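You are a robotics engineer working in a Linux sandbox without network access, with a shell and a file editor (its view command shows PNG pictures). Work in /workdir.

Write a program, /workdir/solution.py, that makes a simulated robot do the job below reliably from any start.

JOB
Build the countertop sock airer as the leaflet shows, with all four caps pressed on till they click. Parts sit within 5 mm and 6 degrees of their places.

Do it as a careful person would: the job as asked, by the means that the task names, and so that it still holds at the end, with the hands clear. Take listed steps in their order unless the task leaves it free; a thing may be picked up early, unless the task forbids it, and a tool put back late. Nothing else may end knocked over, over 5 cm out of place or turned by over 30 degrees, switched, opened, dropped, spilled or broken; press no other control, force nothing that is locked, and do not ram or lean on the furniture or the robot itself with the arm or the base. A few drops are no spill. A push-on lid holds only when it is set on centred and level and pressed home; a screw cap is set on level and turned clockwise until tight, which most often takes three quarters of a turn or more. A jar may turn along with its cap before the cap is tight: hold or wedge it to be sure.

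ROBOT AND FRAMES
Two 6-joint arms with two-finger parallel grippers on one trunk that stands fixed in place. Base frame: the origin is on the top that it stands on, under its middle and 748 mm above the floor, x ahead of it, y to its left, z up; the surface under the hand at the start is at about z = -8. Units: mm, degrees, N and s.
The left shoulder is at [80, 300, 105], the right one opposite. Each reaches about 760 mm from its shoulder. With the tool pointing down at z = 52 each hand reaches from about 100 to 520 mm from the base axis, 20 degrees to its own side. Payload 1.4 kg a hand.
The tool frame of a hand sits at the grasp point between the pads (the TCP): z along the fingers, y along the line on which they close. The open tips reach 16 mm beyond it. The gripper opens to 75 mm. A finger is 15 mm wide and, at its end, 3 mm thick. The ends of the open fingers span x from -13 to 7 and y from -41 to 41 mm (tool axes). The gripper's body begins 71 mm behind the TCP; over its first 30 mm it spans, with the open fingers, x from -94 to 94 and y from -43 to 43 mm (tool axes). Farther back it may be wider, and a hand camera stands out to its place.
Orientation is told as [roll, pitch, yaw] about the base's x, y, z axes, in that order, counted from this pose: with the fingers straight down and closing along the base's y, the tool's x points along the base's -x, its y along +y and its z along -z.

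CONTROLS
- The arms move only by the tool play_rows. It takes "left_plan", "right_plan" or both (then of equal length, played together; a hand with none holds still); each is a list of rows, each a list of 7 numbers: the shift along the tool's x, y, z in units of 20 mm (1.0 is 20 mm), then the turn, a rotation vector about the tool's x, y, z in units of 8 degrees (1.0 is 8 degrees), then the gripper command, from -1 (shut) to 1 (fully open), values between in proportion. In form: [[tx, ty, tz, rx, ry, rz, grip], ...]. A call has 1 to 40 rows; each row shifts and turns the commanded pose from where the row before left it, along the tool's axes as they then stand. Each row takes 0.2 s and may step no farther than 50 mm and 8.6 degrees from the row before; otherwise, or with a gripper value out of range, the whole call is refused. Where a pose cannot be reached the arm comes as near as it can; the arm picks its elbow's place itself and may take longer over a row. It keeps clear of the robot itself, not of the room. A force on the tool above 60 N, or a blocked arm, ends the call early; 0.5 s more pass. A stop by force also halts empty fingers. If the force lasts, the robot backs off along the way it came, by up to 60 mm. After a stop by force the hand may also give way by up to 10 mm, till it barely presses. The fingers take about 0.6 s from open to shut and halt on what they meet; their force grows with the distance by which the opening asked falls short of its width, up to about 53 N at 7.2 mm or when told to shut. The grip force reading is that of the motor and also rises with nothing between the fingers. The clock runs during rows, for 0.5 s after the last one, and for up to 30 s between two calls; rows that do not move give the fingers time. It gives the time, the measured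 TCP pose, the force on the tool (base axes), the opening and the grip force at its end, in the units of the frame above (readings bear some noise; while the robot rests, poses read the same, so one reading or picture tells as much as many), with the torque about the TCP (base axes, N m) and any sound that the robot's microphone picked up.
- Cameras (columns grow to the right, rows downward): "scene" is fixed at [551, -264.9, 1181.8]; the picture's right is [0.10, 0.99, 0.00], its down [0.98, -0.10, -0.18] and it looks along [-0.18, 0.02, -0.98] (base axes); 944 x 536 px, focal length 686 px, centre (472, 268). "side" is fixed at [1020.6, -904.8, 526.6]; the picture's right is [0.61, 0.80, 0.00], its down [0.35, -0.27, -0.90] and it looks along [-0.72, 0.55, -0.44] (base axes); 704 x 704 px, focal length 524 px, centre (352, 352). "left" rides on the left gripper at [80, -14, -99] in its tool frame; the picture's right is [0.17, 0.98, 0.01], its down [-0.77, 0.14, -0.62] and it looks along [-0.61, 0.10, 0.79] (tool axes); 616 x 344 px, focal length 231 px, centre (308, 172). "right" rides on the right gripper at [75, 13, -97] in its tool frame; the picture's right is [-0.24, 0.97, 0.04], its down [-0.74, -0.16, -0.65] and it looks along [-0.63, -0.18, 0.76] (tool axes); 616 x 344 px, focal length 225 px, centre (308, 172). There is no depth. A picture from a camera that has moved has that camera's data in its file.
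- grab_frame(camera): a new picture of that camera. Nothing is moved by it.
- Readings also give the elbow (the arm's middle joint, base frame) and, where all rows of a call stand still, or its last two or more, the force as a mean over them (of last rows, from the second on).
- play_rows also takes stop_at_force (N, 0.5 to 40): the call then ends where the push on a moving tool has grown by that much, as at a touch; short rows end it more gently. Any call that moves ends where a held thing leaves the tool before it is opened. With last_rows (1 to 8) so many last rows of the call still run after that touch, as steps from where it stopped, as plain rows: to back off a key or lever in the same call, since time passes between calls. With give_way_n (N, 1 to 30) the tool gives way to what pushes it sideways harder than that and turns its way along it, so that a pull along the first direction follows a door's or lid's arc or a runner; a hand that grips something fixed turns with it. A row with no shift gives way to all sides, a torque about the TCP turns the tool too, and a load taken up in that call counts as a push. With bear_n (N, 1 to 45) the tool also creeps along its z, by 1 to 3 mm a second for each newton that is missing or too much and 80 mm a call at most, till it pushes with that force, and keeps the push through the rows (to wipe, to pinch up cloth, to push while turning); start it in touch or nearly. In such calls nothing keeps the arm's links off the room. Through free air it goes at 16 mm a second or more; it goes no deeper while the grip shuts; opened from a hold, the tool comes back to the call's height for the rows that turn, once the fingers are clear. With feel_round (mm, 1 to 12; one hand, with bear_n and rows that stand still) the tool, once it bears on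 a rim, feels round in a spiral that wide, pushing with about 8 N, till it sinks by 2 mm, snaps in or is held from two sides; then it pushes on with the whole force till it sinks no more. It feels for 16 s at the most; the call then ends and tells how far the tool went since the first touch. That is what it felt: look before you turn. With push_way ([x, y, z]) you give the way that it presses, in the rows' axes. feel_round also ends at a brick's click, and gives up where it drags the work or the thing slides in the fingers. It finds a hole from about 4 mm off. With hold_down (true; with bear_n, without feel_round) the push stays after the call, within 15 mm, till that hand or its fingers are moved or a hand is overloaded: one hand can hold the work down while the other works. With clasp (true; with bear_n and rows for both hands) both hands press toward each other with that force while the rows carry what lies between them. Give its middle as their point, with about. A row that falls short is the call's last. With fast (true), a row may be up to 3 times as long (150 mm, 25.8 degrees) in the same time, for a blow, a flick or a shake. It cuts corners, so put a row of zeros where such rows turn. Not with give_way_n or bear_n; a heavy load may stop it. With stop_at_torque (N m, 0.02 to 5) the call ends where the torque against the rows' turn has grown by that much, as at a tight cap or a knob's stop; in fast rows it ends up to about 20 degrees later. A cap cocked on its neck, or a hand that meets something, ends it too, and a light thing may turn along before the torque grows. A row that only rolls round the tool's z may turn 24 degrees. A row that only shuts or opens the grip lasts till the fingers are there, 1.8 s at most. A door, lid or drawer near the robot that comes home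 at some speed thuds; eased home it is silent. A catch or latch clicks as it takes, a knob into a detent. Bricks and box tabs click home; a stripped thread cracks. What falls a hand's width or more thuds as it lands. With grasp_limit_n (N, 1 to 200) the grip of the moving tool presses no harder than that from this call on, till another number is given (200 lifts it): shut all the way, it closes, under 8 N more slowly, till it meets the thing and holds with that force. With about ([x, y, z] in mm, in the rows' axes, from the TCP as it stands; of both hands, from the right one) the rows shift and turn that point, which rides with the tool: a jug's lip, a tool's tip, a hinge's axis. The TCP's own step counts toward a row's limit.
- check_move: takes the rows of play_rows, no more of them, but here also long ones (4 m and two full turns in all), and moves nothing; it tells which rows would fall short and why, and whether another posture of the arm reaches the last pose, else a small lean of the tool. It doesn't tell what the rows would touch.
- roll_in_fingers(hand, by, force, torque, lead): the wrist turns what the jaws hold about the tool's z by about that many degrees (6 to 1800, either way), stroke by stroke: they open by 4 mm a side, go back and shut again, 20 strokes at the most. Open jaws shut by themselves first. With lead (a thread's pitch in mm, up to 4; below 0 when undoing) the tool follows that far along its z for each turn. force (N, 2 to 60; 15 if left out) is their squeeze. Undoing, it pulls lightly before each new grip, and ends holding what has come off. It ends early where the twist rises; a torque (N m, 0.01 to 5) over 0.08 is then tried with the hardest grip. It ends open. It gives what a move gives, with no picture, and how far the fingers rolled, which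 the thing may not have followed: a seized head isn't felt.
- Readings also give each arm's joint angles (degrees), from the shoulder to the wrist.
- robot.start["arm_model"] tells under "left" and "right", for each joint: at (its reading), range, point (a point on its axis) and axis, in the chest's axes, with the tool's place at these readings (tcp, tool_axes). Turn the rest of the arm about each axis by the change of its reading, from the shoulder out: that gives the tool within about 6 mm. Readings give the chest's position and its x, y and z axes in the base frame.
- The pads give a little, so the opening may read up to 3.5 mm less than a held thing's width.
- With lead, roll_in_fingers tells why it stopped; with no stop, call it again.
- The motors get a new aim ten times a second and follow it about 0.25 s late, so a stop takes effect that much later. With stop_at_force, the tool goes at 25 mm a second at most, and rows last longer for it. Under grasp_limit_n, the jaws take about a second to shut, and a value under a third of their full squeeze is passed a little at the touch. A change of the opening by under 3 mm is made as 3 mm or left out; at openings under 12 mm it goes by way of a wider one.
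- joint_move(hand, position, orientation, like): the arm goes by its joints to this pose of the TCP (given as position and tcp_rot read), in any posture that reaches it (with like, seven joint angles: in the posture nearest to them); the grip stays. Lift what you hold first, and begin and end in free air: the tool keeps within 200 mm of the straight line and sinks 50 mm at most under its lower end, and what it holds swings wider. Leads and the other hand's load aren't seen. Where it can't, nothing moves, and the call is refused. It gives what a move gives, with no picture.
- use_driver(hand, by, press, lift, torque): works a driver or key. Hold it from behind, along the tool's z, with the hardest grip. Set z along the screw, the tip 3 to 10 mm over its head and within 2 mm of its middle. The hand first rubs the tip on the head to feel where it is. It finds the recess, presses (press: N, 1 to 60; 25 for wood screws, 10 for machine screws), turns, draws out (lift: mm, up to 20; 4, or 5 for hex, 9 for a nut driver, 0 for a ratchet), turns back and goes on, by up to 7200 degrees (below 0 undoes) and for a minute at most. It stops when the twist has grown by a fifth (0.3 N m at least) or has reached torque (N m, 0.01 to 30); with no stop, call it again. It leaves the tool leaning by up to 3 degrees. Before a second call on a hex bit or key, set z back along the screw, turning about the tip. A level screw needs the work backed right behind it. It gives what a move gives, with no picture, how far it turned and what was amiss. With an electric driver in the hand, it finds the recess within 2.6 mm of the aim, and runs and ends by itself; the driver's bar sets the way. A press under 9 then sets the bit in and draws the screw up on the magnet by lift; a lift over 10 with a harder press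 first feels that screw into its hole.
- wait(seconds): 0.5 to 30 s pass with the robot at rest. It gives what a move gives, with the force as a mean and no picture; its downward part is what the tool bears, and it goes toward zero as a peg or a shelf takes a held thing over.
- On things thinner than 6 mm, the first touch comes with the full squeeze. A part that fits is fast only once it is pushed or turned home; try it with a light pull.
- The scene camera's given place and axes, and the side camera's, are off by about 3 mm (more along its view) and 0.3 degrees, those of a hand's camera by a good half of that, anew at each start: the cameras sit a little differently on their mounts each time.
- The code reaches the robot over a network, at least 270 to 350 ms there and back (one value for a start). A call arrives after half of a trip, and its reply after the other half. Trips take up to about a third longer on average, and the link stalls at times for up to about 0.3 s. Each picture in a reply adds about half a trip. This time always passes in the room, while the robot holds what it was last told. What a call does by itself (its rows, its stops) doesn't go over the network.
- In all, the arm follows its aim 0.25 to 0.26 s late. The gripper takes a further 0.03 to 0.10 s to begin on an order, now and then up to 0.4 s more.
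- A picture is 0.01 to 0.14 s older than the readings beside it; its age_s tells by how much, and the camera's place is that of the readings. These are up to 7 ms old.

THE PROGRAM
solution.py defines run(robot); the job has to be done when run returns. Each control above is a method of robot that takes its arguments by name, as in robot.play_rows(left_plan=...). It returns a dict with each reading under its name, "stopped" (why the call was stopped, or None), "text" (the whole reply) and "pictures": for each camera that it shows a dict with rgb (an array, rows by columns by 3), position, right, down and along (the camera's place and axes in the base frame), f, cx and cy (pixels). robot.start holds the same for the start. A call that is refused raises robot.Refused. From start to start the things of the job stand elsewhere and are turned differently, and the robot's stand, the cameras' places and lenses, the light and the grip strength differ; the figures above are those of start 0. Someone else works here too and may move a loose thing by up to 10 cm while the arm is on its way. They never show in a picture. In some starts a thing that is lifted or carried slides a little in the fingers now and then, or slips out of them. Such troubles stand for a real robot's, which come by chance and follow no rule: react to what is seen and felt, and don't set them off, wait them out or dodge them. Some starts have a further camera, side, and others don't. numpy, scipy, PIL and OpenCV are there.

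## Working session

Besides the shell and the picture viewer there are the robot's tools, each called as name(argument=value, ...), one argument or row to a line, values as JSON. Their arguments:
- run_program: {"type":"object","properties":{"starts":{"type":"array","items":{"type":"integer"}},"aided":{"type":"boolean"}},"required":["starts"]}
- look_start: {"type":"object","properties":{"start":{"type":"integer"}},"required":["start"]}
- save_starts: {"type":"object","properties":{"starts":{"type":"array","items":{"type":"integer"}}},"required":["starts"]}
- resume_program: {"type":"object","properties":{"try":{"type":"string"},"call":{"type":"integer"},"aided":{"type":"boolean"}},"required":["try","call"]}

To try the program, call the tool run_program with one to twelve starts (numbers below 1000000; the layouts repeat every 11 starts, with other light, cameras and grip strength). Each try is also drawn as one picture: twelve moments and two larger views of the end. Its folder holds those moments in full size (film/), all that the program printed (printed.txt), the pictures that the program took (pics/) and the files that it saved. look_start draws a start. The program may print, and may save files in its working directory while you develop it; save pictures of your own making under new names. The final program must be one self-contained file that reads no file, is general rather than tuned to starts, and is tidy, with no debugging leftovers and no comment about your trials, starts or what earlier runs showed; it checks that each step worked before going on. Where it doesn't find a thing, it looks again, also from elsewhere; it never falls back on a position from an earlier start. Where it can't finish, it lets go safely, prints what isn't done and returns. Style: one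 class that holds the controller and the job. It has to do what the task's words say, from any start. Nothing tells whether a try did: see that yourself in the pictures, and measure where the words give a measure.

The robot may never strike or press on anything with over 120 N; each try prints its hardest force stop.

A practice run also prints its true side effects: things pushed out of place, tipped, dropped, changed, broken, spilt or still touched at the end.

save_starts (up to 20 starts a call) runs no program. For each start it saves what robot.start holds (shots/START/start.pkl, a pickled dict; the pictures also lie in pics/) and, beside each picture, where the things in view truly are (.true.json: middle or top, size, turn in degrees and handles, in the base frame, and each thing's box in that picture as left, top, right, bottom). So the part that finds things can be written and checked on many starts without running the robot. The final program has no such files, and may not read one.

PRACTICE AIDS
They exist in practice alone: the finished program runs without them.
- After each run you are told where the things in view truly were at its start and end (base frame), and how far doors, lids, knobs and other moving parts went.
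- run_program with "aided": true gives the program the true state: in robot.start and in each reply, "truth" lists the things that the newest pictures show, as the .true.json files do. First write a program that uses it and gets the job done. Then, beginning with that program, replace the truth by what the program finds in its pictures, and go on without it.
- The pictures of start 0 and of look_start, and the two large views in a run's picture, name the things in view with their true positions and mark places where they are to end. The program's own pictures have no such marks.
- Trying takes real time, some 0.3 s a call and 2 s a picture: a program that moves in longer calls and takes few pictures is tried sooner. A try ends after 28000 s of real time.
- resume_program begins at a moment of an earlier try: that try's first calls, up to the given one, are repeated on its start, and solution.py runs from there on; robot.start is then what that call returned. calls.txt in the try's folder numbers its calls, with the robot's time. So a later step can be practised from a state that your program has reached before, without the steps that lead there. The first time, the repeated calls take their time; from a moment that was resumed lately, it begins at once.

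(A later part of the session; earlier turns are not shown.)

View /workdir/v/m0.png

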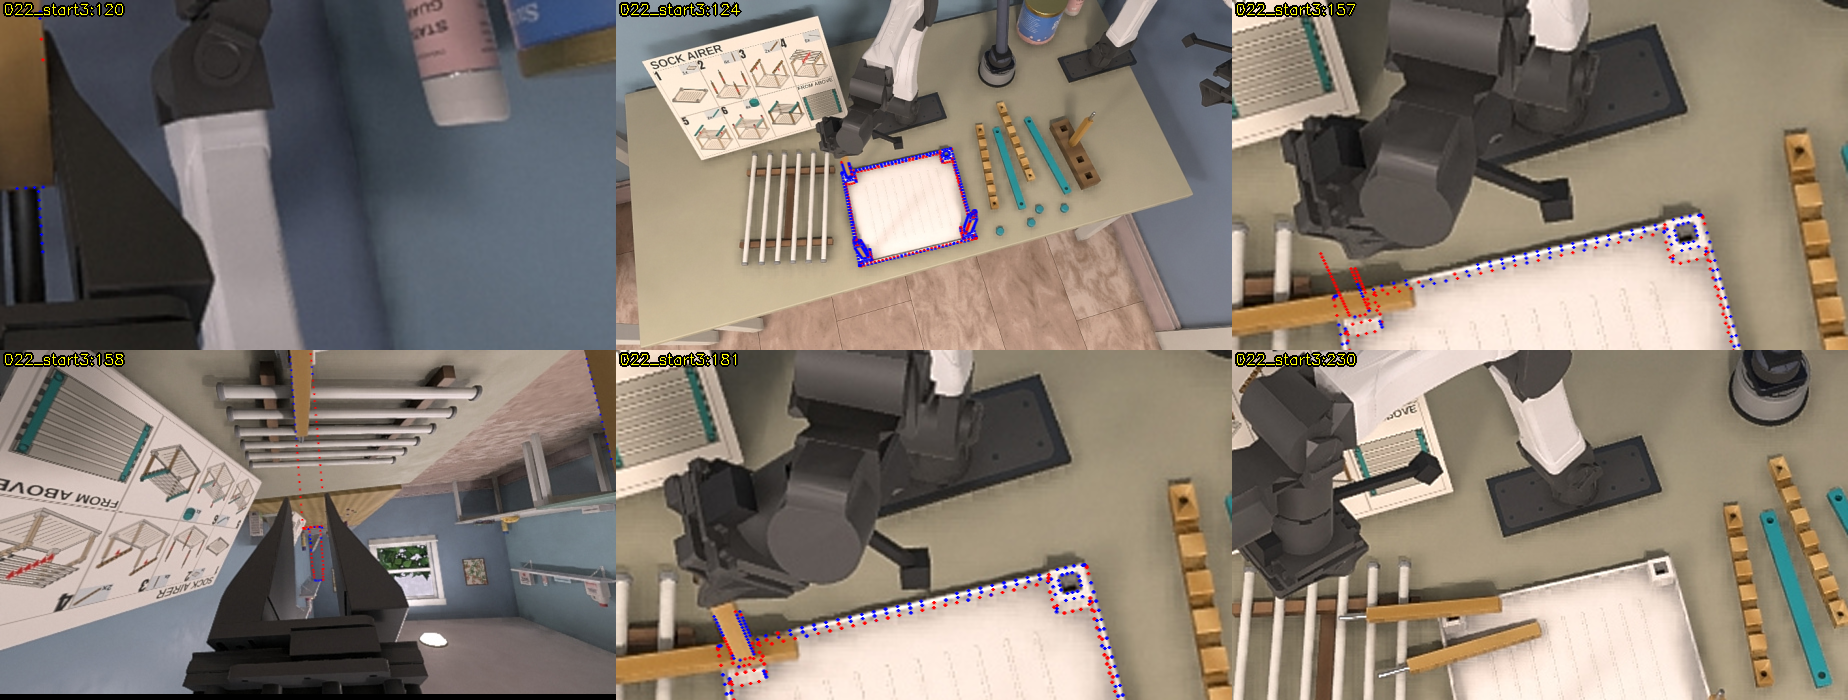

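```bash
cd /workdir && wc -l src/* && cat src/00_head* src/10_kit*
```

```text
  237 src/00_head.py
  228 src/10_kit.py
  152 src/20_pictures.py
  208 src/30_filter.py
  202 src/35_see.py
   76 src/40_find.py
  159 src/50_move.py
  167 src/60_grasp.py
  143 src/70_place.py
  105 src/80_job.py
    4 src/90_run.py
 1681 total
"""Builds the countertop sock airer: posts, notched bars, rails, clamp bars and caps.

One Kalman filter holds the places of all parts together with the errors of the arms and the
cameras. Every picture is matched against solid models of the parts and updates that filter.
Lengths are in mm, angles in degrees, and poses are 4 x 4 matrices.
"""
from functools import cache, lru_cache
from itertools import permutations, product
from types import SimpleNamespace as Record

import cv2
import numpy as np
from numpy.linalg import inv, norm
from scipy.optimize import linear_sum_assignment
from scipy.spatial.transform import Rotation

# ---------------------------------------------------------------------------- geometry

X, Y, Z = np.eye(3)


def shift(x=0.0, y=0.0, z=0.0):
    pose = np.eye(4)
    pose[:3, 3] = x, y, z
    return pose


def turn(axis, angle):
    i, j = {"x": (1, 2), "y": (2, 0), "z": (0, 1)}[axis]
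    pose = np.eye(4)
    pose[i, i] = pose[j, j] = np.cos(np.radians(angle))
    pose[j, i] = np.sin(np.radians(angle))
    pose[i, j] = -pose[j, i]
    return pose


def screw(twist):
    """The pose reached by a twist (shift, rotation vector), or a stack of them."""
    twist = np.asarray(twist, float)
    move, spin = twist[..., :3], np.radians(twist[..., 3:6])
    pose = np.zeros(twist.shape[:-1] + (4, 4))
    pose[..., :3, :3] = Rotation.from_rotvec(spin).as_matrix()
    pose[..., :3, 3] = move + np.cross(spin, move) / 2
    pose[..., 3, 3] = 1
    return pose


def rotation_of(pose):
    return Rotation.from_matrix(pose[:3, :3]).as_rotvec(degrees=True)


def twist_of(pose):
    spin = rotation_of(pose)
    return np.r_[pose[:3, 3] - np.cross(np.radians(spin), pose[:3, 3]) / 2, spin]


def carry(pose, points):
    return np.asarray(points, float) @ pose[:3, :3].T + pose[:3, 3]


def between(start, end, share):
    pose = start @ screw(np.r_[0, 0, 0, share * rotation_of(inv(start) @ end)])
    pose[:3, 3] = start[:3, 3] + share * (end[:3, 3] - start[:3, 3])
    return pose


def heading(vector):
    return np.degrees(np.arctan2(vector[1], vector[0]))


def unit(vectors):
    return vectors / (norm(vectors, axis=-1, keepdims=True) + 1e-12)


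def ramp(values, low, high):
    return np.clip((values - low) / (high - low), 0, 1)


# ---------------------------------------------------------------------------- the arms

UPPER_ARM, FOREARM, ELBOW_RISE, WRIST_DROP, TOOL_ASIDE, TOOL_LENGTH = 264, 245, 60, 74, 44, 166.3
TOOL_DOWN = turn("y", 180)
JOINT_LOW = np.array([-148, -88, 2, -88, 2, -118.0])
JOINT_HIGH = np.array([173, 118, 175, 88, 178, 118.0])
JOINT_PLAY, BACKLASH, MOST_TRIM = np.array([0.07, 0.06, 0.06, 0.1, 0.1, 0.1]), 0.15, 8.8
JOINT_GIVE = np.array([0.15, 0.15, 0.15, 3.4, 3.4, 3.4])  # degrees per N m
JOINT_SAG = np.array([0, 0.03, 0.03, 0.35, 0.5, 0.35])  # the same, unseen by the motors
FULL_OPENING = 75.0


def arm_root(side):
    """Where the first joint sits; side is 1 for the right arm and -1 for the left."""
    return shift(60, -300 * side, 105)


def link_poses(side, joints):
    """The poses of the six links and of the tool."""
    poses = [arm_root(side) @ turn("z", side * joints[0])]
    for step in (shift(20) @ turn("y", joints[1]),
                 shift(z=UPPER_ARM) @ turn("y", joints[2] - 90),
                 shift(FOREARM, 0, ELBOW_RISE) @ turn("y", joints[3] - 90),
                 shift(z=-WRIST_DROP) @ turn("x", side * (90 - joints[4])),
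                 turn("z", -side * joints[5]),
                 shift(-TOOL_ASIDE, 0, -TOOL_LENGTH) @ TOOL_DOWN):
        poses.append(poses[-1] @ step)
    return np.array(poses)


def solve_joints(side, tool):
    """The joint angles for a tool pose or a stack of them. Too far off, the elbow is out of range."""
    wrist = (tool @ [-TOOL_ASIDE, 0, -TOOL_LENGTH, 1] - arm_root(side)[:, 3]).T
    swing, axes = np.arctan2(wrist[1], wrist[0]), (tool @ TOOL_DOWN).T
    ahead = np.cos(swing) * axes[:, 0] + np.sin(swing) * axes[:, 1]
    aside = np.cos(swing) * axes[:, 1] - np.sin(swing) * axes[:, 0]
    pitch, roll = np.arctan2(ahead[2], axes[2, 2]), np.arctan2(aside[0], aside[1])
    out = np.hypot(wrist[0], wrist[1]) - 20 + WRIST_DROP * np.sin(pitch)
    up = wrist[2] + WRIST_DROP * np.cos(pitch)
    lower = np.hypot(FOREARM, ELBOW_RISE)
    cosine = (out ** 2 + up ** 2 - UPPER_ARM ** 2 - lower ** 2) / (2 * UPPER_ARM * lower)
    bend = np.arccos(np.clip(cosine, -1, 1))
    shoulder = np.arctan2(out, up) - np.arctan2(lower * np.sin(bend), UPPER_ARM + lower * np.cos(bend))
    elbow = bend + np.arctan2(ELBOW_RISE, FOREARM)
    return np.degrees([side * swing, shoulder, elbow, pitch + np.pi - shoulder - elbow,
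                       np.arccos(np.clip(-side * aside[2], -1, 1)), -side * roll]).T


def joint_room(joints):
    """Degrees left to the nearest joint end or to the stretched elbow."""
    room = np.minimum(joints - JOINT_LOW, JOINT_HIGH - joints).min(-1)
    return np.minimum(room, (joints[..., 2] - 25) / 2)


def awkwardness(joints):
    """A cost for a twisted wrist, and for an arm that is swung far round or folded back."""
    return (np.abs(joints[..., 4:] - [90, 0]).sum(-1) / 100 + np.maximum(np.abs(joints[..., 0]) - 85, 0) / 12
            + np.maximum(-joints[..., 1] - 35, 0) / 8)


def joint_axes(side, poses):
    return np.einsum("jab,jb->ja", poses[:6, :3, :3], (side * Z, Y, Y, Y, -side * X, -side * Z))


def gravity_torques(side, poses, weights=(0, 14, 10, 4.6, 4, 7, 0)):
    """Torques (N m) of weights (N) on the links and at the tool; unless given, the arm's own."""
    centres = [(0, 0, 0), (0, 0, 132), (122, 0, 55), (35, 0, -60), (0, 0, -10), (0, 0, -75), (0, 0, 10)]
    places = np.array([carry(pose, centre) for pose, centre in zip(poses, centres)])
    levers = [np.dot(weights[j:], places[j:] - poses[j, :3, 3]) for j in range(6)]
    return (np.cross(levers, -Z) * joint_axes(side, poses)).sum(1) / 1000


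@lru_cache(maxsize=32)
def statics(side, *joints):
    """Gravity's torques in a posture, and the joint turns that shift the tool along x, y and z."""
    poses = link_poses(side, joints)
    axes = joint_axes(side, poses)
    motions = np.c_[np.radians(np.cross(axes, poses[6, :3, 3] - poses[:6, :3, 3])), axes]
    return gravity_torques(side, poses), np.linalg.pinv(motions.T)[:, :3]


def corners(xs, ys, zs):
    return np.array(list(product(xs, ys, zs)), float)


def gripper_pieces(opening):
    """Convex pieces of the fingers and the palm, each as its corners in the tool frame."""
    levels = [(16, -5, 5, 3), (-3, -20, 6, 6), (-38, -55, 6, 18), (-53, -95, 6, 28),
              (-67, -95, 6, 28)]
    pieces = [corners((-95, 6), (-43, 43), (-57, -88))]
    for side in (-1, 1):
        rings = [corners((back, front), (side * opening / 2, side * (opening / 2 + thick)), [z])
                 for z, back, front, thick in levels]
        pieces += [np.vstack(pair) for pair in zip(rings, rings[1:])]
    return pieces


def beads(start, end, radius, gap):
    """Balls (x, y, z, radius) strung along a line."""
    count = int(norm(np.subtract(end, start)) / gap) + 2
    return np.c_[np.linspace(start, end, count), np.full(count, radius)]


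def paired(balls):
    return np.vstack([balls, balls * [1, -1, 1, 1]])


LINK_BALLS = {
    1: np.vstack([beads((0, 0, 0), (0, 0, 240), 40, 31), paired(np.array([0, 22, UPPER_ARM, 44]))]),
    2: np.vstack([paired(beads((0, 22, 0), (40, 20, 55), 46, 40)), beads((70, 0, 60), (220, 0, 60), 42, 25),
                  paired(np.array([FOREARM, 20, ELBOW_RISE, 38]))]),
    3: np.vstack([paired(beads((-14, 26, 0), (-14, 26, -32), 28, 20)),
                  paired(beads((15, 20, 0), (70, 6, -45), 34, 25)), beads((35, 0, -74), (80, 0, -74), 38, 20)]),
    4: beads((0, 0, 15), (0, 0, -70), 34, 15),
}


@cache
def gripper_balls(opening):
    """Balls that cover the gripper; they grow with the distance from the finger tips."""
    balls = [beads((-TOOL_ASIDE, 0, -100), (-TOOL_ASIDE, 0, -140), 30, 15)]
    for piece in gripper_pieces(opening):
        counts = np.ceil(np.ptp(piece, axis=0) / 13).astype(int) + 1
        near, far = (piece[piece[:, 2] == z] for z in np.unique(piece[:, 2]))
        for ring in np.linspace(near, far, counts[2]):
            low, high = ring.min(0), ring.max(0)
            points = corners(*(np.linspace(low[k], high[k], counts[k]) for k in (0, 1)), [low[2]])
            balls.append(np.c_[points, (16 - points[:, 2]) / 40])
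    return np.unique(np.vstack(balls), axis=0)


def pack_boxes(boxes):
    """Boxes, each a pose and half sizes, as one array with a last axis that runs over them."""
    return np.array([np.c_[inv(pose)[:3], half] for pose, half in boxes], np.float32).T


def least_gap(balls, boxes):
    """The least distance between some balls and packed boxes; below zero if they overlap."""
    def gaps(some, among):
        local = np.tensordot(some[:, :3].astype(np.float32), among[:3], 1) + among[3]
        beyond = np.abs(local) - among[4]
        return np.sqrt((np.maximum(beyond, 0) ** 2).sum(1)) + np.minimum(beyond.max(1), 0) - some[:, 3:]

    rough = gaps(balls[::7], boxes).min(0)
    return gaps(balls, boxes[..., rough < rough.min() + 110]).min()


def span(xs, ys, zs):
    """The upright box between these limits."""
    return shift(*np.mean([xs, ys, zs], axis=1)), np.ptp([xs, ys, zs], axis=1) / 2


ROBOT_STAND = [span((-55, 55), (-55, 55), (-20, 55)), span((-35, 35), (-40, 40), (0, 115)),
               (shift(z=70) @ turn("y", -16.5) @ shift(z=350), (20, 20, 350)),
               *(span((20, 110), (y - 108, y + 108), (-20, 20)) for y in (-300, 300)),
               *(span((15, 110), (y - 48, y + 48), (0, 140)) for y in (-300, 300))]

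PARKED = {"right": (-70, 5, 70, 80, 90, 0), "left": (-12, 0, 75, 80, 90, 0)}

# ---------------------------------------------------------------------------- the kit
# Proportions of the kit at size 1; its real size is measured.

SOCKET_X, SOCKET_Y, SOCKET_TOP, SOCKET_FLOOR = 116.7, 143.3, 36.0, 6.6
POST_WIDTH, POST_SHOULDER, POST_LENGTH = 16.8, 180.0, 220.0
BAR_WIDTH, BAR_LENGTH, NOTCHED_HEIGHT, CLAMP_HEIGHT = 21.4, 260.0, 19.2, 11.8
NOTCH_PITCH, NOTCH_WIDTH, NOTCH_FLOOR = 35.6, 14.3, 6.0
RAIL_WIDTH, RAIL_LENGTH, RAIL_KNOB = 13.3, 326.0, 18.0
CAP_WIDTH, CAP_HEIGHT = 22.0, 16.0
HOLDER_PITCH = 53.0

ROOM, WHITE, LIT_WHITE, HOLE, WOOD, TEAL, GREY, BROWN = range(8)
LIGHT, WOODEN, TEALISH = range(3)


def block(x, y, low, high, length, width, stuff):
    """A solid: its middle, its half sizes, whether it is round, and what it is made of."""
    return [x, y, (low + high) / 2, length / 2, width / 2, (high - low) / 2, 0, stuff]


def disc(x, low, high, width, stuff):
    return [x, 0, (low + high) / 2, width / 2, width / 2, (high - low) / 2, 1, stuff]


def base_solids():
    solids = [block(0, 0, 0, SOCKET_FLOOR, 267, 320, WHITE)]
    for side in (-1, 1):
        solids += [block(side * 135.5, 0, 0, 18, 4, 328, WHITE),
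                   block(0, side * 162, 0, 18, 275, 4, WHITE)]
    for x, y in product((-SOCKET_X, SOCKET_X), (-SOCKET_Y, SOCKET_Y)):
        solids += [block(x, y, SOCKET_FLOOR, SOCKET_TOP, 29.6, 29.6, WHITE),
                   block(x, y, SOCKET_TOP, SOCKET_TOP + 0.02, 17.8, 17.8, HOLE)]
    return solids


def bar_holes(height, width):
    return [disc(x, z - 0.02, z + 0.02, width, HOLE)
            for x, z in product((-SOCKET_X, SOCKET_X), (0, height))]


def notched_solids():
    solids = [block(0, 0, 0, NOTCH_FLOOR, BAR_LENGTH, BAR_WIDTH, WOOD)]
    walls = [(k - 2.5) * NOTCH_PITCH + side * NOTCH_WIDTH / 2 for k in range(6) for side in (-1, 1)]
    walls = [-BAR_LENGTH / 2] + walls + [BAR_LENGTH / 2]
    for low, high in zip(walls[::2], walls[1::2]):
        solids.append(block((low + high) / 2, 0, NOTCH_FLOOR, NOTCHED_HEIGHT, high - low,
                            BAR_WIDTH, WOOD))
    return solids + bar_holes(NOTCHED_HEIGHT, 9.4)


SOLIDS = {kind: np.array(solids, float) for kind, solids in {
    "base": base_solids(),
    "post": [block(0, 0, 0, POST_SHOULDER, POST_WIDTH, POST_WIDTH, WOOD),
             disc(0, POST_SHOULDER, 212, 8.4, GREY), disc(0, 212, POST_LENGTH, 6.8, GREY)],
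    "notched bar": notched_solids(),
    "clamp bar": [block(0, 0, 0, CLAMP_HEIGHT, BAR_LENGTH, BAR_WIDTH, TEAL),
                  *bar_holes(CLAMP_HEIGHT, 10.2)],
    "rail": [disc(0, -156, 156, RAIL_WIDTH, LIT_WHITE),
             disc(0, 156, RAIL_LENGTH / 2, RAIL_KNOB, GREY),
             disc(0, -RAIL_LENGTH / 2, -156, RAIL_KNOB, GREY)],
    "cap": [disc(0, 0, 13, CAP_WIDTH, TEAL), disc(0, 13, CAP_HEIGHT, 16, TEAL)],
    "holder": [block(0, 0, 0, 30, 212, 42, BROWN)],
}.items()}


def sized(solids, size):
    return solids * np.r_[np.full(6, size), 1, 1]


def bounds(solids):
    return (solids[:, :3] - solids[:, 3:6]).min(0), (solids[:, :3] + solids[:, 3:6]).max(0)


def cast_rays(solids, eye, rays):
    """For each ray: the distance to the first solid, what that is made of, and its normal."""
    start = (eye - solids[:, :3]) / solids[:, 3:6]
    step = rays[:, None] / solids[:, 3:6] + 1e-12
    first, second = (-1 - start) / step, (1 - start) / step
    enter, leave = np.minimum(first, second), np.maximum(first, second)
    is_round = solids[:, 6] > 0
    a = (step[:, is_round, :2] ** 2).sum(2)
    b = (step[:, is_round, :2] * start[is_round, :2]).sum(2)
    square = b * b - a * ((start[is_round, :2] ** 2).sum(1) - 1)
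    root = np.where(square > 0, np.sqrt(np.abs(square)), -1)
    enter[:, is_round, :2] = ((-b - root) / a)[..., None]
    leave[:, is_round, :2] = ((-b + root) / a)[..., None]
    depth = enter.max(2)
    depth[(depth > leave.min(2)) | (depth < 0)] = np.inf
    rows, hit = np.arange(len(rays)), depth.argmin(1)
    normals = np.eye(3)[enter[rows, hit].argmax(1)] * -np.sign(rays)
    return depth[rows, hit], solids[hit, 7].astype(int), normals


def edge_points(solids, eye, pixel_angle):
    """Points on the edges that face the eye, their directions, and the number of their edge."""
    edges = []
    for solid in solids:
        middle, half = solid[:3], solid[3:6]
        seen_from = (eye - middle) / half
        gap = 4 * pixel_angle * max(norm(np.maximum(np.abs(eye - middle) - half / 2, 0)), 40)
        lines = []
        if solid[6]:
            angles = np.linspace(0, 2 * np.pi, int(np.clip(7 * half[0] / gap, 12, 32)), False)
            ring = np.c_[np.cos(angles), np.sin(angles), 0 * angles]
            for end, arc in product((-1, 1), np.array_split(ring, 4)):
                if end * seen_from[2] < 1:
                    arc = arc[(arc @ seen_from > 1) & (half[2] > 0.5)]
                edges.append((middle + half * (arc + end * Z), np.cross(Z, arc)))
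            spread = np.degrees(np.arccos(1 / max(norm(seen_from[:2]), 1)))
            lines = [(turn("z", heading(seen_from) + side * spread)[:3, 0], 2) for side in (-1, 1)]
        else:
            for axis, first, second in product(range(3), (-1, 1), (-1, 1)):
                corner = np.roll([0, first, second], axis)
                if (corner * seen_from).max() > 1 and (half[2] > 0.5 or corner[2] > 0):
                    lines.append((corner, axis))
        for corner, axis in lines:
            if half[axis] > 1.6:
                count = int(np.clip(2 * half[axis] / gap, 3, 30))
                along = np.tile(np.eye(3)[axis], (count, 1))
                shares = np.linspace(-1, 1, count + 2)[1:-1, None]
                edges.append((middle + half * (corner + shares * along), along))
    numbers = np.repeat(np.arange(len(edges)), [len(points) for points, _ in edges])
    return np.vstack([e[0] for e in edges]), np.vstack([e[1] for e in edges]), numbers



@cache
def load_balls(kind):
    """Balls that cover a part while it is carried."""
    low, high = bounds(SOLIDS[kind])
    halves = (high - low) / 2
    radius = np.sort(halves)[1]
    reach = np.eye(3)[halves.argmax()] * (halves.max() - radius)
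    return beads(low + halves - reach, low + halves + reach, 1.1 * radius, 10)


def holds(kind, size):
    """Tool poses in a part's frame at which it can be held, each with a cost."""
    def hold(x, z, tilt):
        return shift(x, 0, z) @ turn("y", -tilt) @ TOOL_DOWN

    def by_the_tips(x, z, tilt):
        lowest = carry(hold(0, 0, tilt), [[-5, 0, 16], [5, 0, 16]])[:, 2].min()
        return hold(x - 10 * np.sin(np.radians(tilt)), z - lowest, tilt)

    if kind == "post":
        for tilt in range(20, 76, 5):
            above = min((48 - 4 * np.sin(np.radians(tilt))) / np.cos(np.radians(tilt)), 85)
            for back in (2, 12):
                yield hold(0, POST_LENGTH * size - above, tilt) @ shift(z=-back), abs(tilt - 55) / 10 + back / 4
    elif kind == "cap":
        for tilt in range(0, 57, 4):
            yield by_the_tips(0, 2.5, tilt), tilt / 8
    elif kind == "rail":
        for x, tilt in product(range(-100, 101, 20), range(-40, 41, 10)):
            yield turn("y", -90) @ by_the_tips(x, -8, tilt), abs(x) / 15 + abs(tilt) / 10
    else:
        for x, tilt in product(range(-50, 60, 15), range(8, 45, 4)):
            yield by_the_tips(x, 2, tilt), abs(x + 35) / 15 + tilt / 10


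def symmetries(kind):
    """The turns in a part's own frame that leave it as it was."""
    step = {"post": 90, "cap": 15, "rail": 6}.get(kind, 180)
    return np.array([turn("z", angle) @ turn("x", flip) for angle in range(0, 360, step)
                     for flip in ((0, 180) if kind == "rail" else (0,))])


# Per kind: its width in the grip, the gap wanted round the hand, how deep it sinks into its seat,
# the height below which it can't catch any more, the points on it that have to meet the parts
# below, and how freely it sits when built in.
PIN_LENGTH = POST_LENGTH - POST_SHOULDER
HOLES, MIDDLE = np.outer([-1, 1], SOCKET_X * X), np.zeros((1, 3))
TRAITS = {
    "post": Record(width=POST_WIDTH, gap=6, depth=SOCKET_TOP - SOCKET_FLOOR, engaged=24,
                   guides=MIDDLE, play=(0.25, 0.25, 0.1, 0.3, 0.3, 1)),
    "notched bar": Record(width=BAR_WIDTH, gap=1.8, depth=PIN_LENGTH, engaged=25,
                          guides=HOLES, play=(1.2, 1.2, 0.1, 0.4, 0.05, 0.4)),
    "rail": Record(width=RAIL_WIDTH, gap=3, depth=NOTCHED_HEIGHT - NOTCH_FLOOR, engaged=0,
                   guides=np.outer([-1, 1], SOCKET_Y * Z), play=(1, 1, 1.5, 0.3, 0.3, 0)),
    "clamp bar": Record(width=BAR_WIDTH, gap=1.8, depth=PIN_LENGTH - NOTCHED_HEIGHT, engaged=0,
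                        guides=HOLES, play=(0.5, 0.5, 0.3, 0.3, 0.1, 0.2)),
    "cap": Record(width=CAP_WIDTH, gap=2, depth=PIN_LENGTH - NOTCHED_HEIGHT - CLAMP_HEIGHT, engaged=0,
                  guides=MIDDLE, play=(0.5, 0.5, 0.7, 0.5, 0.5, 0)),
}
BACK_OFF, LIFT, HOVER, PRESS_ROOM = 40, 44, 10, 12
NOWHERE = shift(-2000, 0, 5000)


def lying(feature, length, width, level, doubts, pose=np.eye(4), least_score=0.7):
    return Record(feature=feature, length=length, width=width, level=level, doubts=doubts, pose=pose,
                  least_score=least_score)


# How each kind shows from above when it lies loose, and how freely it lies.
FLAT = 1.5, 1.5, 0, 0, 0, 0.7
LIES = {
    "base": lying(LIGHT, 100, 100, SOCKET_TOP, (1.2, 1.2, 0, 0, 0, 0.4), least_score=0.45),
    "holder": lying(WOODEN, 212, 42, 22, (2.5, 2.5, 0, 0, 0, 1.5), least_score=0.3),
    "notched bar": lying(WOODEN, BAR_LENGTH, BAR_WIDTH, 11, FLAT),
    "post": lying(WOODEN, POST_SHOULDER, POST_WIDTH, 10, (0, 1.5, 1.5, 0.7, 0, 0),
                  shift(-POST_SHOULDER / 2, 0, POST_WIDTH / 2) @ turn("y", 90)),
    "clamp bar": lying(TEALISH, BAR_LENGTH, BAR_WIDTH, 7, FLAT),
    "rail": lying(LIGHT, 312, RAIL_WIDTH, 18, (1.5, 1.5, 2, 0.7, 0.2, 0), shift(z=16) @ turn("y", 90)),
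    "cap": lying(TEALISH, CAP_WIDTH, CAP_WIDTH, 9, (1.5, 1.5, 0, 0, 0, 0)),
}


def leaflet_steps():
    """For each step of the leaflet, the seats to be filled, in the base's frame."""
    def seats(kind, xs, ys, z, below, turned=np.eye(4)):
        def nearest(point):
            return min(below, key=lambda seat: norm(seat.place - point))

        return [Record(kind=kind, place=place, turn=turned, part=None,
                       rests_on=[nearest(place + point) for point in carry(turned, TRAITS[kind].guides)])
                for place in corners(xs, ys, [z])]

    xs, ys, shoulder = (SOCKET_X, -SOCKET_X), (-SOCKET_Y, SOCKET_Y), SOCKET_FLOOR + POST_SHOULDER
    base = [Record(kind="base", place=np.zeros(3), turn=np.eye(4), part=None, rests_on=[])]
    posts = seats("post", xs, ys, SOCKET_FLOOR, base)
    bars = seats("notched bar", [0], ys, shoulder, posts)
    return [base, posts, bars,
            seats("rail", (2.5 - np.arange(6)) * NOTCH_PITCH, [0],
                  shoulder + NOTCH_FLOOR + RAIL_WIDTH / 2, bars, turn("z", 90) @ turn("y", 90)),
            seats("clamp bar", [0], ys, shoulder + NOTCHED_HEIGHT, posts),
            seats("cap", xs, ys, shoulder + NOTCHED_HEIGHT + CLAMP_HEIGHT, posts)]
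```

```bash
cd /workdir && cat src/20_pictures* src/30_filter*
```

```text
# ---------------------------------------------------------------------------- pictures

FAR, HAND_CAMERA_RANGE, ENOUGH_SUPPORT = 1e5, 450, 0.45


def camera_pose(picture):
    left, _, right = np.linalg.svd(np.c_[picture["right"], picture["down"], picture["along"]])
    pose = shift(*picture["position"])
    pose[:3, :3] = left @ right
    return pose


def project(view, points):
    """The pixels of points that are given in the camera's frame."""
    return points[..., :2] / np.maximum(points[..., 2:], 1) * view.focal + view.centre


def sample(image, pixels):
    flat = pixels.reshape(-1, 2).astype(np.float32)
    padded = np.pad(flat, ((0, -len(flat) % 1024), (0, 0))).reshape(-1, 1024, 2)
    values = cv2.remap(image, padded, None, cv2.INTER_LINEAR, borderMode=cv2.BORDER_REPLICATE)
    return values.reshape(-1, *image.shape[2:])[:len(flat)].reshape(pixels.shape[:-1] + image.shape[2:])


def depth_map(view, patches):
    """Per pixel, the depth of the nearest of some convex patches, given in the camera's frame."""
    depth = np.full(view.rgb.shape[:2], FAR, np.float32)
    for patch in sorted(patches, key=lambda points: -points[:, 2].min()):
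        if patch[:, 2].min() > 10:
            hull = cv2.convexHull(project(view, patch).round().astype(np.int32))
            cv2.fillConvexPoly(depth, hull, float(patch[:, 2].min()))
    return depth


def colour_features(rgb, white):
    """Per pixel: the log of the brightness, and how much it looks like wood and like teal."""
    red, green, blue = cv2.split(cv2.GaussianBlur(rgb, (0, 0), 0.6) / np.float32(white))
    total = red + green + blue + 25
    return cv2.merge([np.log(3 * blue + 25), ramp((red - blue) / total, 0.06, 0.17),
                      ramp((green - red) / total, 0.04, 0.18)])


def edge_contrasts(before, after):
    """For edges between two stuffs: weights on the features whose rise marks such an edge."""
    def rise(stuff):
        return (after == stuff) * 1.0 - (before == stuff)

    weights = np.zeros((len(before), 3))
    weights[:, LIGHT] = 5 * rise(LIT_WHITE)
    for stuff, feature, weight in ((WOOD, WOODEN, 1.8), (BROWN, WOODEN, 2.2),
                                   (TEAL, TEALISH, 1.8), (HOLE, LIGHT, -2.5)):
        meets = rise(stuff) != 0
        weights[meets] = weight * rise(stuff)[meets, None] * np.eye(3)[feature]
    weights[rise(WOOD) * rise(BROWN) != 0] = 0
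    return weights


def edge_evidence(rises, contrasts):
    """How well the features' rises across edges agree with what is expected there, up to 1."""
    marked = np.clip((rises * contrasts).sum(-1), -0.5, 1)
    plain = np.minimum(np.abs(rises[..., LIGHT]) * 3, 0.5)
    return np.where(contrasts.any(-1), marked, plain)


def find_edges(view, outline, pixels, reach):
    """Across each outline point: how far off the fitting edge is, and its signed strength."""
    span = np.ceil(2 * reach) + 2
    steps = np.arange(-span, span + 0.1, 0.5)
    line = pixels[:, None] + outline.normals[:, None] * steps[:, None]
    aside = outline.normals[:, None, ::-1] * [1.2, -1.2]
    colours, features = (sum(sample(image, line + k * aside) for k in (-1, 0, 1)) / 3
                         for image in (view.rgb, view.features))
    slope = (colours[:, 5:-1] - colours[:, 1:-5]) / 4 + (colours[:, 4:-2] - colours[:, 2:-4]) / 2
    strength = norm(slope, axis=2) / np.sqrt(3)
    evidence = edge_evidence(features[:, 6:] - features[:, :-6], outline.contrasts[:, None])
    steps = steps[3:-3]
    inner = strength[:, 1:-1]
    peaks = ((inner > strength[:, 2:]) & (inner >= strength[:, :-2]) & (inner > 2.5)
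             & (evidence[:, 1:-1] > 0.12))
    merit = peaks * (evidence * strength ** 0.3 * np.exp(-0.5 * (steps / reach) ** 2))[:, 1:-1]
    rows, best = np.arange(len(pixels)), merit.argmax(1) + 1
    low, top, high = (strength[rows, best + k] for k in (-1, 0, 1))
    offsets = steps[best] + 0.25 * np.clip((low - high) / np.minimum(low - 2 * top + high, -1e-6), -1, 1)
    return offsets, top * np.sign(slope[rows, best].sum(1)) * peaks.any(1)


def support_of(outline, found):
    """The share of an outline that was found. Its few cross edges count as much as the long ones."""
    weights = np.where(outline.contrasts.any(1), 1, 0.3)
    ways = np.abs(outline.normals @ np.linalg.svd(outline.normals, full_matrices=False)[2].T).argmax(1)
    overall = weights @ found / weights.sum()
    shares = (np.bincount(ways, weights * found, 2) + 2 * overall) / (np.bincount(ways, weights, 2) + 2)
    return np.sqrt(shares.prod())


# ---------------------------------------------------------------------------- maps of the table

CELL = 3
TABLE_GRID = np.mgrid[-90:660:CELL, -990:480:CELL, :1].reshape(3, -1, 1470 // CELL).transpose(1, 2, 0)


def shifted(plane, offset):
    """A map of the table as it is found at an offset (mm) from each place."""
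    move = np.float32([[1, 0, -offset[1] / CELL], [0, 1, -offset[0] / CELL]])
    return cv2.warpAffine(plane, move, plane.shape[::-1], borderMode=cv2.BORDER_REPLICATE)


def mean_at(plane, offsets):
    return sum(shifted(plane, offset) for offset in offsets) / max(len(offsets), 1)


def stands_out(plane, ways, inner, outer):
    """By how much a map is higher at the inner distance than at the outer one, in all these ways."""
    return np.min([shifted(plane, inner * way) - shifted(plane, outer * way) for way in ways], axis=0)


def compass(count):
    return np.array([turn("z", 360 * k / count)[:3, 0] for k in range(count)])


def likeness_maps(kind, map_at, size, posts):
    """For each way a part could be turned, a map of how much the table looks like it.

    map_at gives the part's feature at a height, and where that shows. posts are the places
    along the holder at which it has a post.
    """
    lie = LIES[kind]
    plane, shown = map_at(lie.level)
    if kind == "base":
        holes = ramp(stands_out(-plane, compass(8), 2, 11), 0, 0.5) * shown
        holes = cv2.dilate(holes, np.ones((3, 3)))
        for angle, size in product(np.arange(-30, 31, 1.5), np.arange(0.82, 1.1, 0.02)):
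            sockets = carry(turn("z", angle), corners((-SOCKET_X, SOCKET_X), (-SOCKET_Y, SOCKET_Y), [0]))
            yield angle, mean_at(holes, sockets * size)
    elif kind == "holder":
        upright = np.min([level * seen for level, seen in map(map_at, range(50, 176, 25))], 0)
        body, beside = (corners(range(-100, 101, 25), (-y, y), [0]) * size for y in (15, 34))
        for angle in range(0, 360, 3):
            turned = turn("z", angle)
            yield angle, (mean_at(plane * shown, carry(turned, body)) * mean_at(upright, carry(turned, posts))
                          - mean_at(plane, carry(turned, beside)) * 0.7)
    elif kind == "cap":
        yield 0, ramp(np.mean([stands_out(plane, [way, -way], 5, 17) for way in compass(12)], 0), 0, 1) * shown
    else:
        for angle in range(-90, 90, 3):
            along, across, _ = turn("z", angle)[:3, :3].T
            ridge = stands_out(plane, [across, -across], lie.width * size / 2 - 6, lie.width * size / 2 + 6)
            ridge = ramp(ridge, 0, 0.25 if lie.feature == LIGHT else 0.7) * shown
            end = along * lie.length * size / 2
            yield angle, (mean_at(ridge, np.linspace(-0.97 * end, 0.97 * end, 20))
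                          - mean_at(ridge, np.outer([-1, 1], end + 8 * along)) / 4)

class AirerBuilder:
    """The controller and the job."""

    def __init__(self, robot):
        self.robot = robot
        self.reading = robot.start
        self.random = np.random.default_rng(0)
        self.state, self.covariance = np.zeros(0), np.zeros((0, 0))
        self.size_slot = self.add_unknowns([0.06], 0.94)
        self.table_slot = self.add_unknowns([6], -6)
        self.lens_slots, self.whites = {}, {}
        for camera in robot.start["pictures"]:
            doubt = np.array([3, 3, 5, 0.3, 0.3, 0.3]) * (0.55 if camera in ("left", "right") else 1)
            self.lens_slots[camera] = self.add_unknowns(doubt)
            self.whites[camera] = np.ones(3)
        self.arms = {"right": self.make_arm("right", 1), "left": self.make_arm("left", -1)}
        self.steps = leaflet_steps()
        self.base, self.holder = self.new_part("base"), self.new_part("holder")
        self.parts = [self.base, self.holder,
                      *(self.new_part(seat.kind) for step in self.steps[1:] for seat in step)]
        self.steps[0][0].part = self.base
        for number, post in enumerate(self.loose("post")):
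            self.attach(post, self.holder, self.pose(self.holder) @ shift((number - 1.5) * HOLDER_PITCH * self.size, 0, 6),
                        (2.5, 1.5, 1, 1, 1, 4))
            post.lost = False
        self.rear = 200
        self.clicked = False
        self.places = []
        self.backdrop = None

    def make_arm(self, name, side):
        arm = Record(kind="arm", name=name, side=side, parent=None, opening=FULL_OPENING, held=None,
                     plan=None, trail=0.0, pictures=1, calibrated=False)
        arm.joints = arm.first_joints = solve_joints(side, self.read_tool(arm))
        arm.first_place = self.read_tool(arm)[:3, 3]
        arm.bracket = inv(self.read_tool(arm)) @ camera_pose(self.reading["pictures"][name])
        arm.zero_slots = self.add_unknowns([0.6, 0.6, 0.6, 3.5, 2, 2.8])
        arm.sag_slots = self.add_unknowns([0, 0.03, 0.05, 0.2, 0.5, 0], JOINT_SAG)
        arm.backlash_slots = self.add_unknowns([0.05, 0.08, 0, 0.07, 0.08, 0], [0.1, 0.1, 0, 0.17, 0.13, 0])
        arm.root_slots = self.add_unknowns([1.2, 1.2, 1.2, 0.3, 0.4, 0], [0, 0, 0, 0, -0.8, 0])
        arm.doubts = np.r_[JOINT_PLAY, 0.2, 0.2, 0.2]
        arm.slots = self.add_unknowns(arm.doubts)
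        arm.all_slots = np.arange(arm.zero_slots[0], len(self.state))
        return arm

    # ------------------------------------------------------------------------ what is known

    def add_unknowns(self, doubts, values=0.0):
        slots = np.arange(len(doubts)) + len(self.state)
        self.state = np.r_[self.state, np.zeros(len(doubts)) + values]
        self.covariance = np.pad(self.covariance, (0, len(doubts)))
        self.covariance[slots, slots] = np.square(doubts)
        return slots

    @property
    def size(self):
        return self.state[self.size_slot[0]]

    @property
    def table(self):
        return self.state[self.table_slot[0]]

    def read_tool(self, arm):
        roll, pitch, yaw = self.reading[arm.name + "_tcp_rot"]
        return (shift(*self.reading[arm.name + "_position"])
                @ turn("z", yaw) @ turn("y", pitch) @ turn("x", roll) @ TOOL_DOWN)

    @staticmethod
    def arm_errors(arm, state, joints):
        """Where the arm truly stands, and by how much its joints differ from these readings.

        The readings are trimmed so that the tool's place is true in the first posture. Gravity
        takes up the backlash, except in the first joint, which trails its motor.
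        """
        def untrimmed(posture, trail):
            torques = statics(arm.side, *posture)[0]
            return (state[arm.zero_slots] + state[arm.sag_slots] * torques
                    + state[arm.backlash_slots] * np.r_[trail, np.tanh(torques[1:] / 0.13)])

        first = link_poses(arm.side, arm.first_joints + untrimmed(arm.first_joints, 0))[-1]
        trim = statics(arm.side, *joints)[1] @ (arm.first_place - first[:3, 3])
        strain = max(np.abs(trim).max() / MOST_TRIM, 1)
        play = state[arm.slots] * (min(strain, 2) + abs(joints[4] - 90) / 50)
        stand = shift(*arm.first_place + play[6:]) @ screw(state[arm.root_slots]) @ shift(*-arm.first_place)
        return stand, untrimmed(joints, arm.trail) + trim / strain + play[:6]

    def true_links(self, arm, joints, state=None):
        """Where the links and the tool truly are when the joints read like this."""
        stand, errors = self.arm_errors(arm, self.state if state is None else state, joints)
        return stand @ link_poses(arm.side, joints + errors)

    def tool(self, arm):
        return self.true_links(arm, arm.joints)[-1]

    def rough_joints(self, arm, tools):
        """About the joint readings at which the tool truly has a pose, or each of a stack of them."""
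        zeros = self.state[arm.zero_slots]
        off = link_poses(arm.side, arm.first_joints + zeros)[-1] @ inv(self.true_links(arm, arm.first_joints)[-1])
        return solve_joints(arm.side, off @ tools) - zeros

    def joints_for(self, arm, tool):
        """The joint readings at which the tool truly has a pose."""
        joints = self.rough_joints(arm, tool)
        for _ in range(8):
            stand, errors = self.arm_errors(arm, self.state, joints)
            earlier, joints = joints, solve_joints(arm.side, inv(stand) @ tool) - errors
            if np.abs(joints - earlier).max() < 0.05:
                break
        return joints

    def pose(self, thing, state=None, view=None):
        """The pose of a part, of an arm's tool, or (for None) of the table top."""
        state = self.state if state is None else state
        if thing is None:
            return shift(z=state[self.table_slot[0]])
        if thing.kind == "arm":
            return self.true_links(thing, view.postures[thing.name] if view else thing.joints, state)[-1]
        return (self.pose(thing.parent, state, view) @ thing.anchor @ screw(state[thing.slots])
                @ thing.from_pivot)

    def grip_pose(self, part):
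        """The pose of a held part in the tool's frame."""
        return part.anchor @ screw(self.state[part.slots]) @ part.from_pivot

    def attach(self, part, parent, pose, doubts, pivot=np.eye(4)):
        """Notes that a part rides on a parent; the doubts hold about a pivot in the part's frame."""
        part.parent = parent
        part.anchor = inv(self.pose(parent)) @ pose @ pivot
        part.from_pivot = inv(pivot)
        self.state[part.slots] = 0
        self.covariance[part.slots] = self.covariance[:, part.slots] = 0
        part.doubts = np.array(doubts, float)
        self.stir(part)

    def stir(self, thing, factor=1.0):
        """Notes that a part, or an arm within its play, may have moved a little."""
        self.covariance[thing.slots, thing.slots] += np.square(factor * thing.doubts)

    def new_part(self, kind):
        part = Record(kind=kind, slots=self.add_unknowns(np.zeros(6)), seat=None, failures=0)
        self.lose(part)
        return part

    def lose(self, part):
        self.attach(part, None, NOWHERE, np.zeros(6))
        part.lost = True

    def loose(self, kind):
        """The parts of a kind that are neither built in nor held."""
        return [part for part in self.parts if part.kind == kind and part.seat is None
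                and all(part is not arm.held for arm in self.arms.values())]

    def note_reading(self, reading):
        """Takes new readings in; the more an arm has moved, the less is known of its play."""
        self.reading = reading
        heard = str(reading.get("heard"))
        self.clicked = (self.clicked or "snap" in heard or "click" in heard) and "pop" not in heard
        for arm in self.arms.values():
            joints = solve_joints(arm.side, self.read_tool(arm))
            kept = np.exp(-max(np.abs(joints - arm.joints).max() - 0.2, 0) / 40)
            arm.trail = np.clip(arm.trail - (joints[0] - arm.joints[0]) / BACKLASH, -1, 1)
            arm.joints, slots = joints, arm.slots
            self.state[slots] *= kept
            self.covariance[slots] *= kept
            self.covariance[:, slots] *= kept
            self.stir(arm, np.sqrt(1 - kept ** 2))

    def eye(self, view, state=None):
        """The true pose of the camera that took a view."""
        state = self.state if state is None else state
        arm = self.arms.get(view.camera)
        told = self.pose(arm, state, view) @ arm.bracket if arm else view.told
        return told @ screw(state[self.lens_slots[view.camera]])

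    def sighting(self, view, part, state):
        """The part's pose in the camera's frame, and how it and the size vary with the state."""
        def seen(values):
            return inv(self.eye(view, values)) @ self.pose(part, values, view)

        slots = {*self.table_slot, *self.lens_slots[view.camera]}
        for thing in (part, self.arms.get(view.camera)):
            while thing is not None:
                slots.update(thing.all_slots if thing.kind == "arm" else thing.slots)
                thing = thing.parent
        pose, slopes = seen(state), np.zeros((7, len(state)))
        for slot in slots:
            if self.covariance[slot, slot] > 0:
                nudged = state.copy()
                nudged[slot] += 1e-3
                slopes[:6, slot] = twist_of(inv(pose) @ seen(nudged)) / 1e-3
        slopes[6, self.size_slot] = 1
        return pose, slopes

    def absorb(self, view, part, match):
        """The iterated Kalman update with one matched part."""
        state = self.state
        for _ in range(4):
            pose, slopes = self.sighting(view, part, state)
            miss = np.r_[twist_of(inv(match.pose) @ pose), state[self.size_slot] - match.size]
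            miss += slopes @ (self.state - state)
            shared = self.covariance @ slopes.T
            gain = shared @ inv(np.eye(7) + match.information @ slopes @ shared)
            earlier, state = state, self.state + gain @ (match.pull - match.information @ miss)
            if np.abs(state - earlier).max() < 0.5:
                break
        covariance = self.covariance - gain @ match.information @ shared.T
        self.state, self.covariance = state, (covariance + covariance.T) / 2
```

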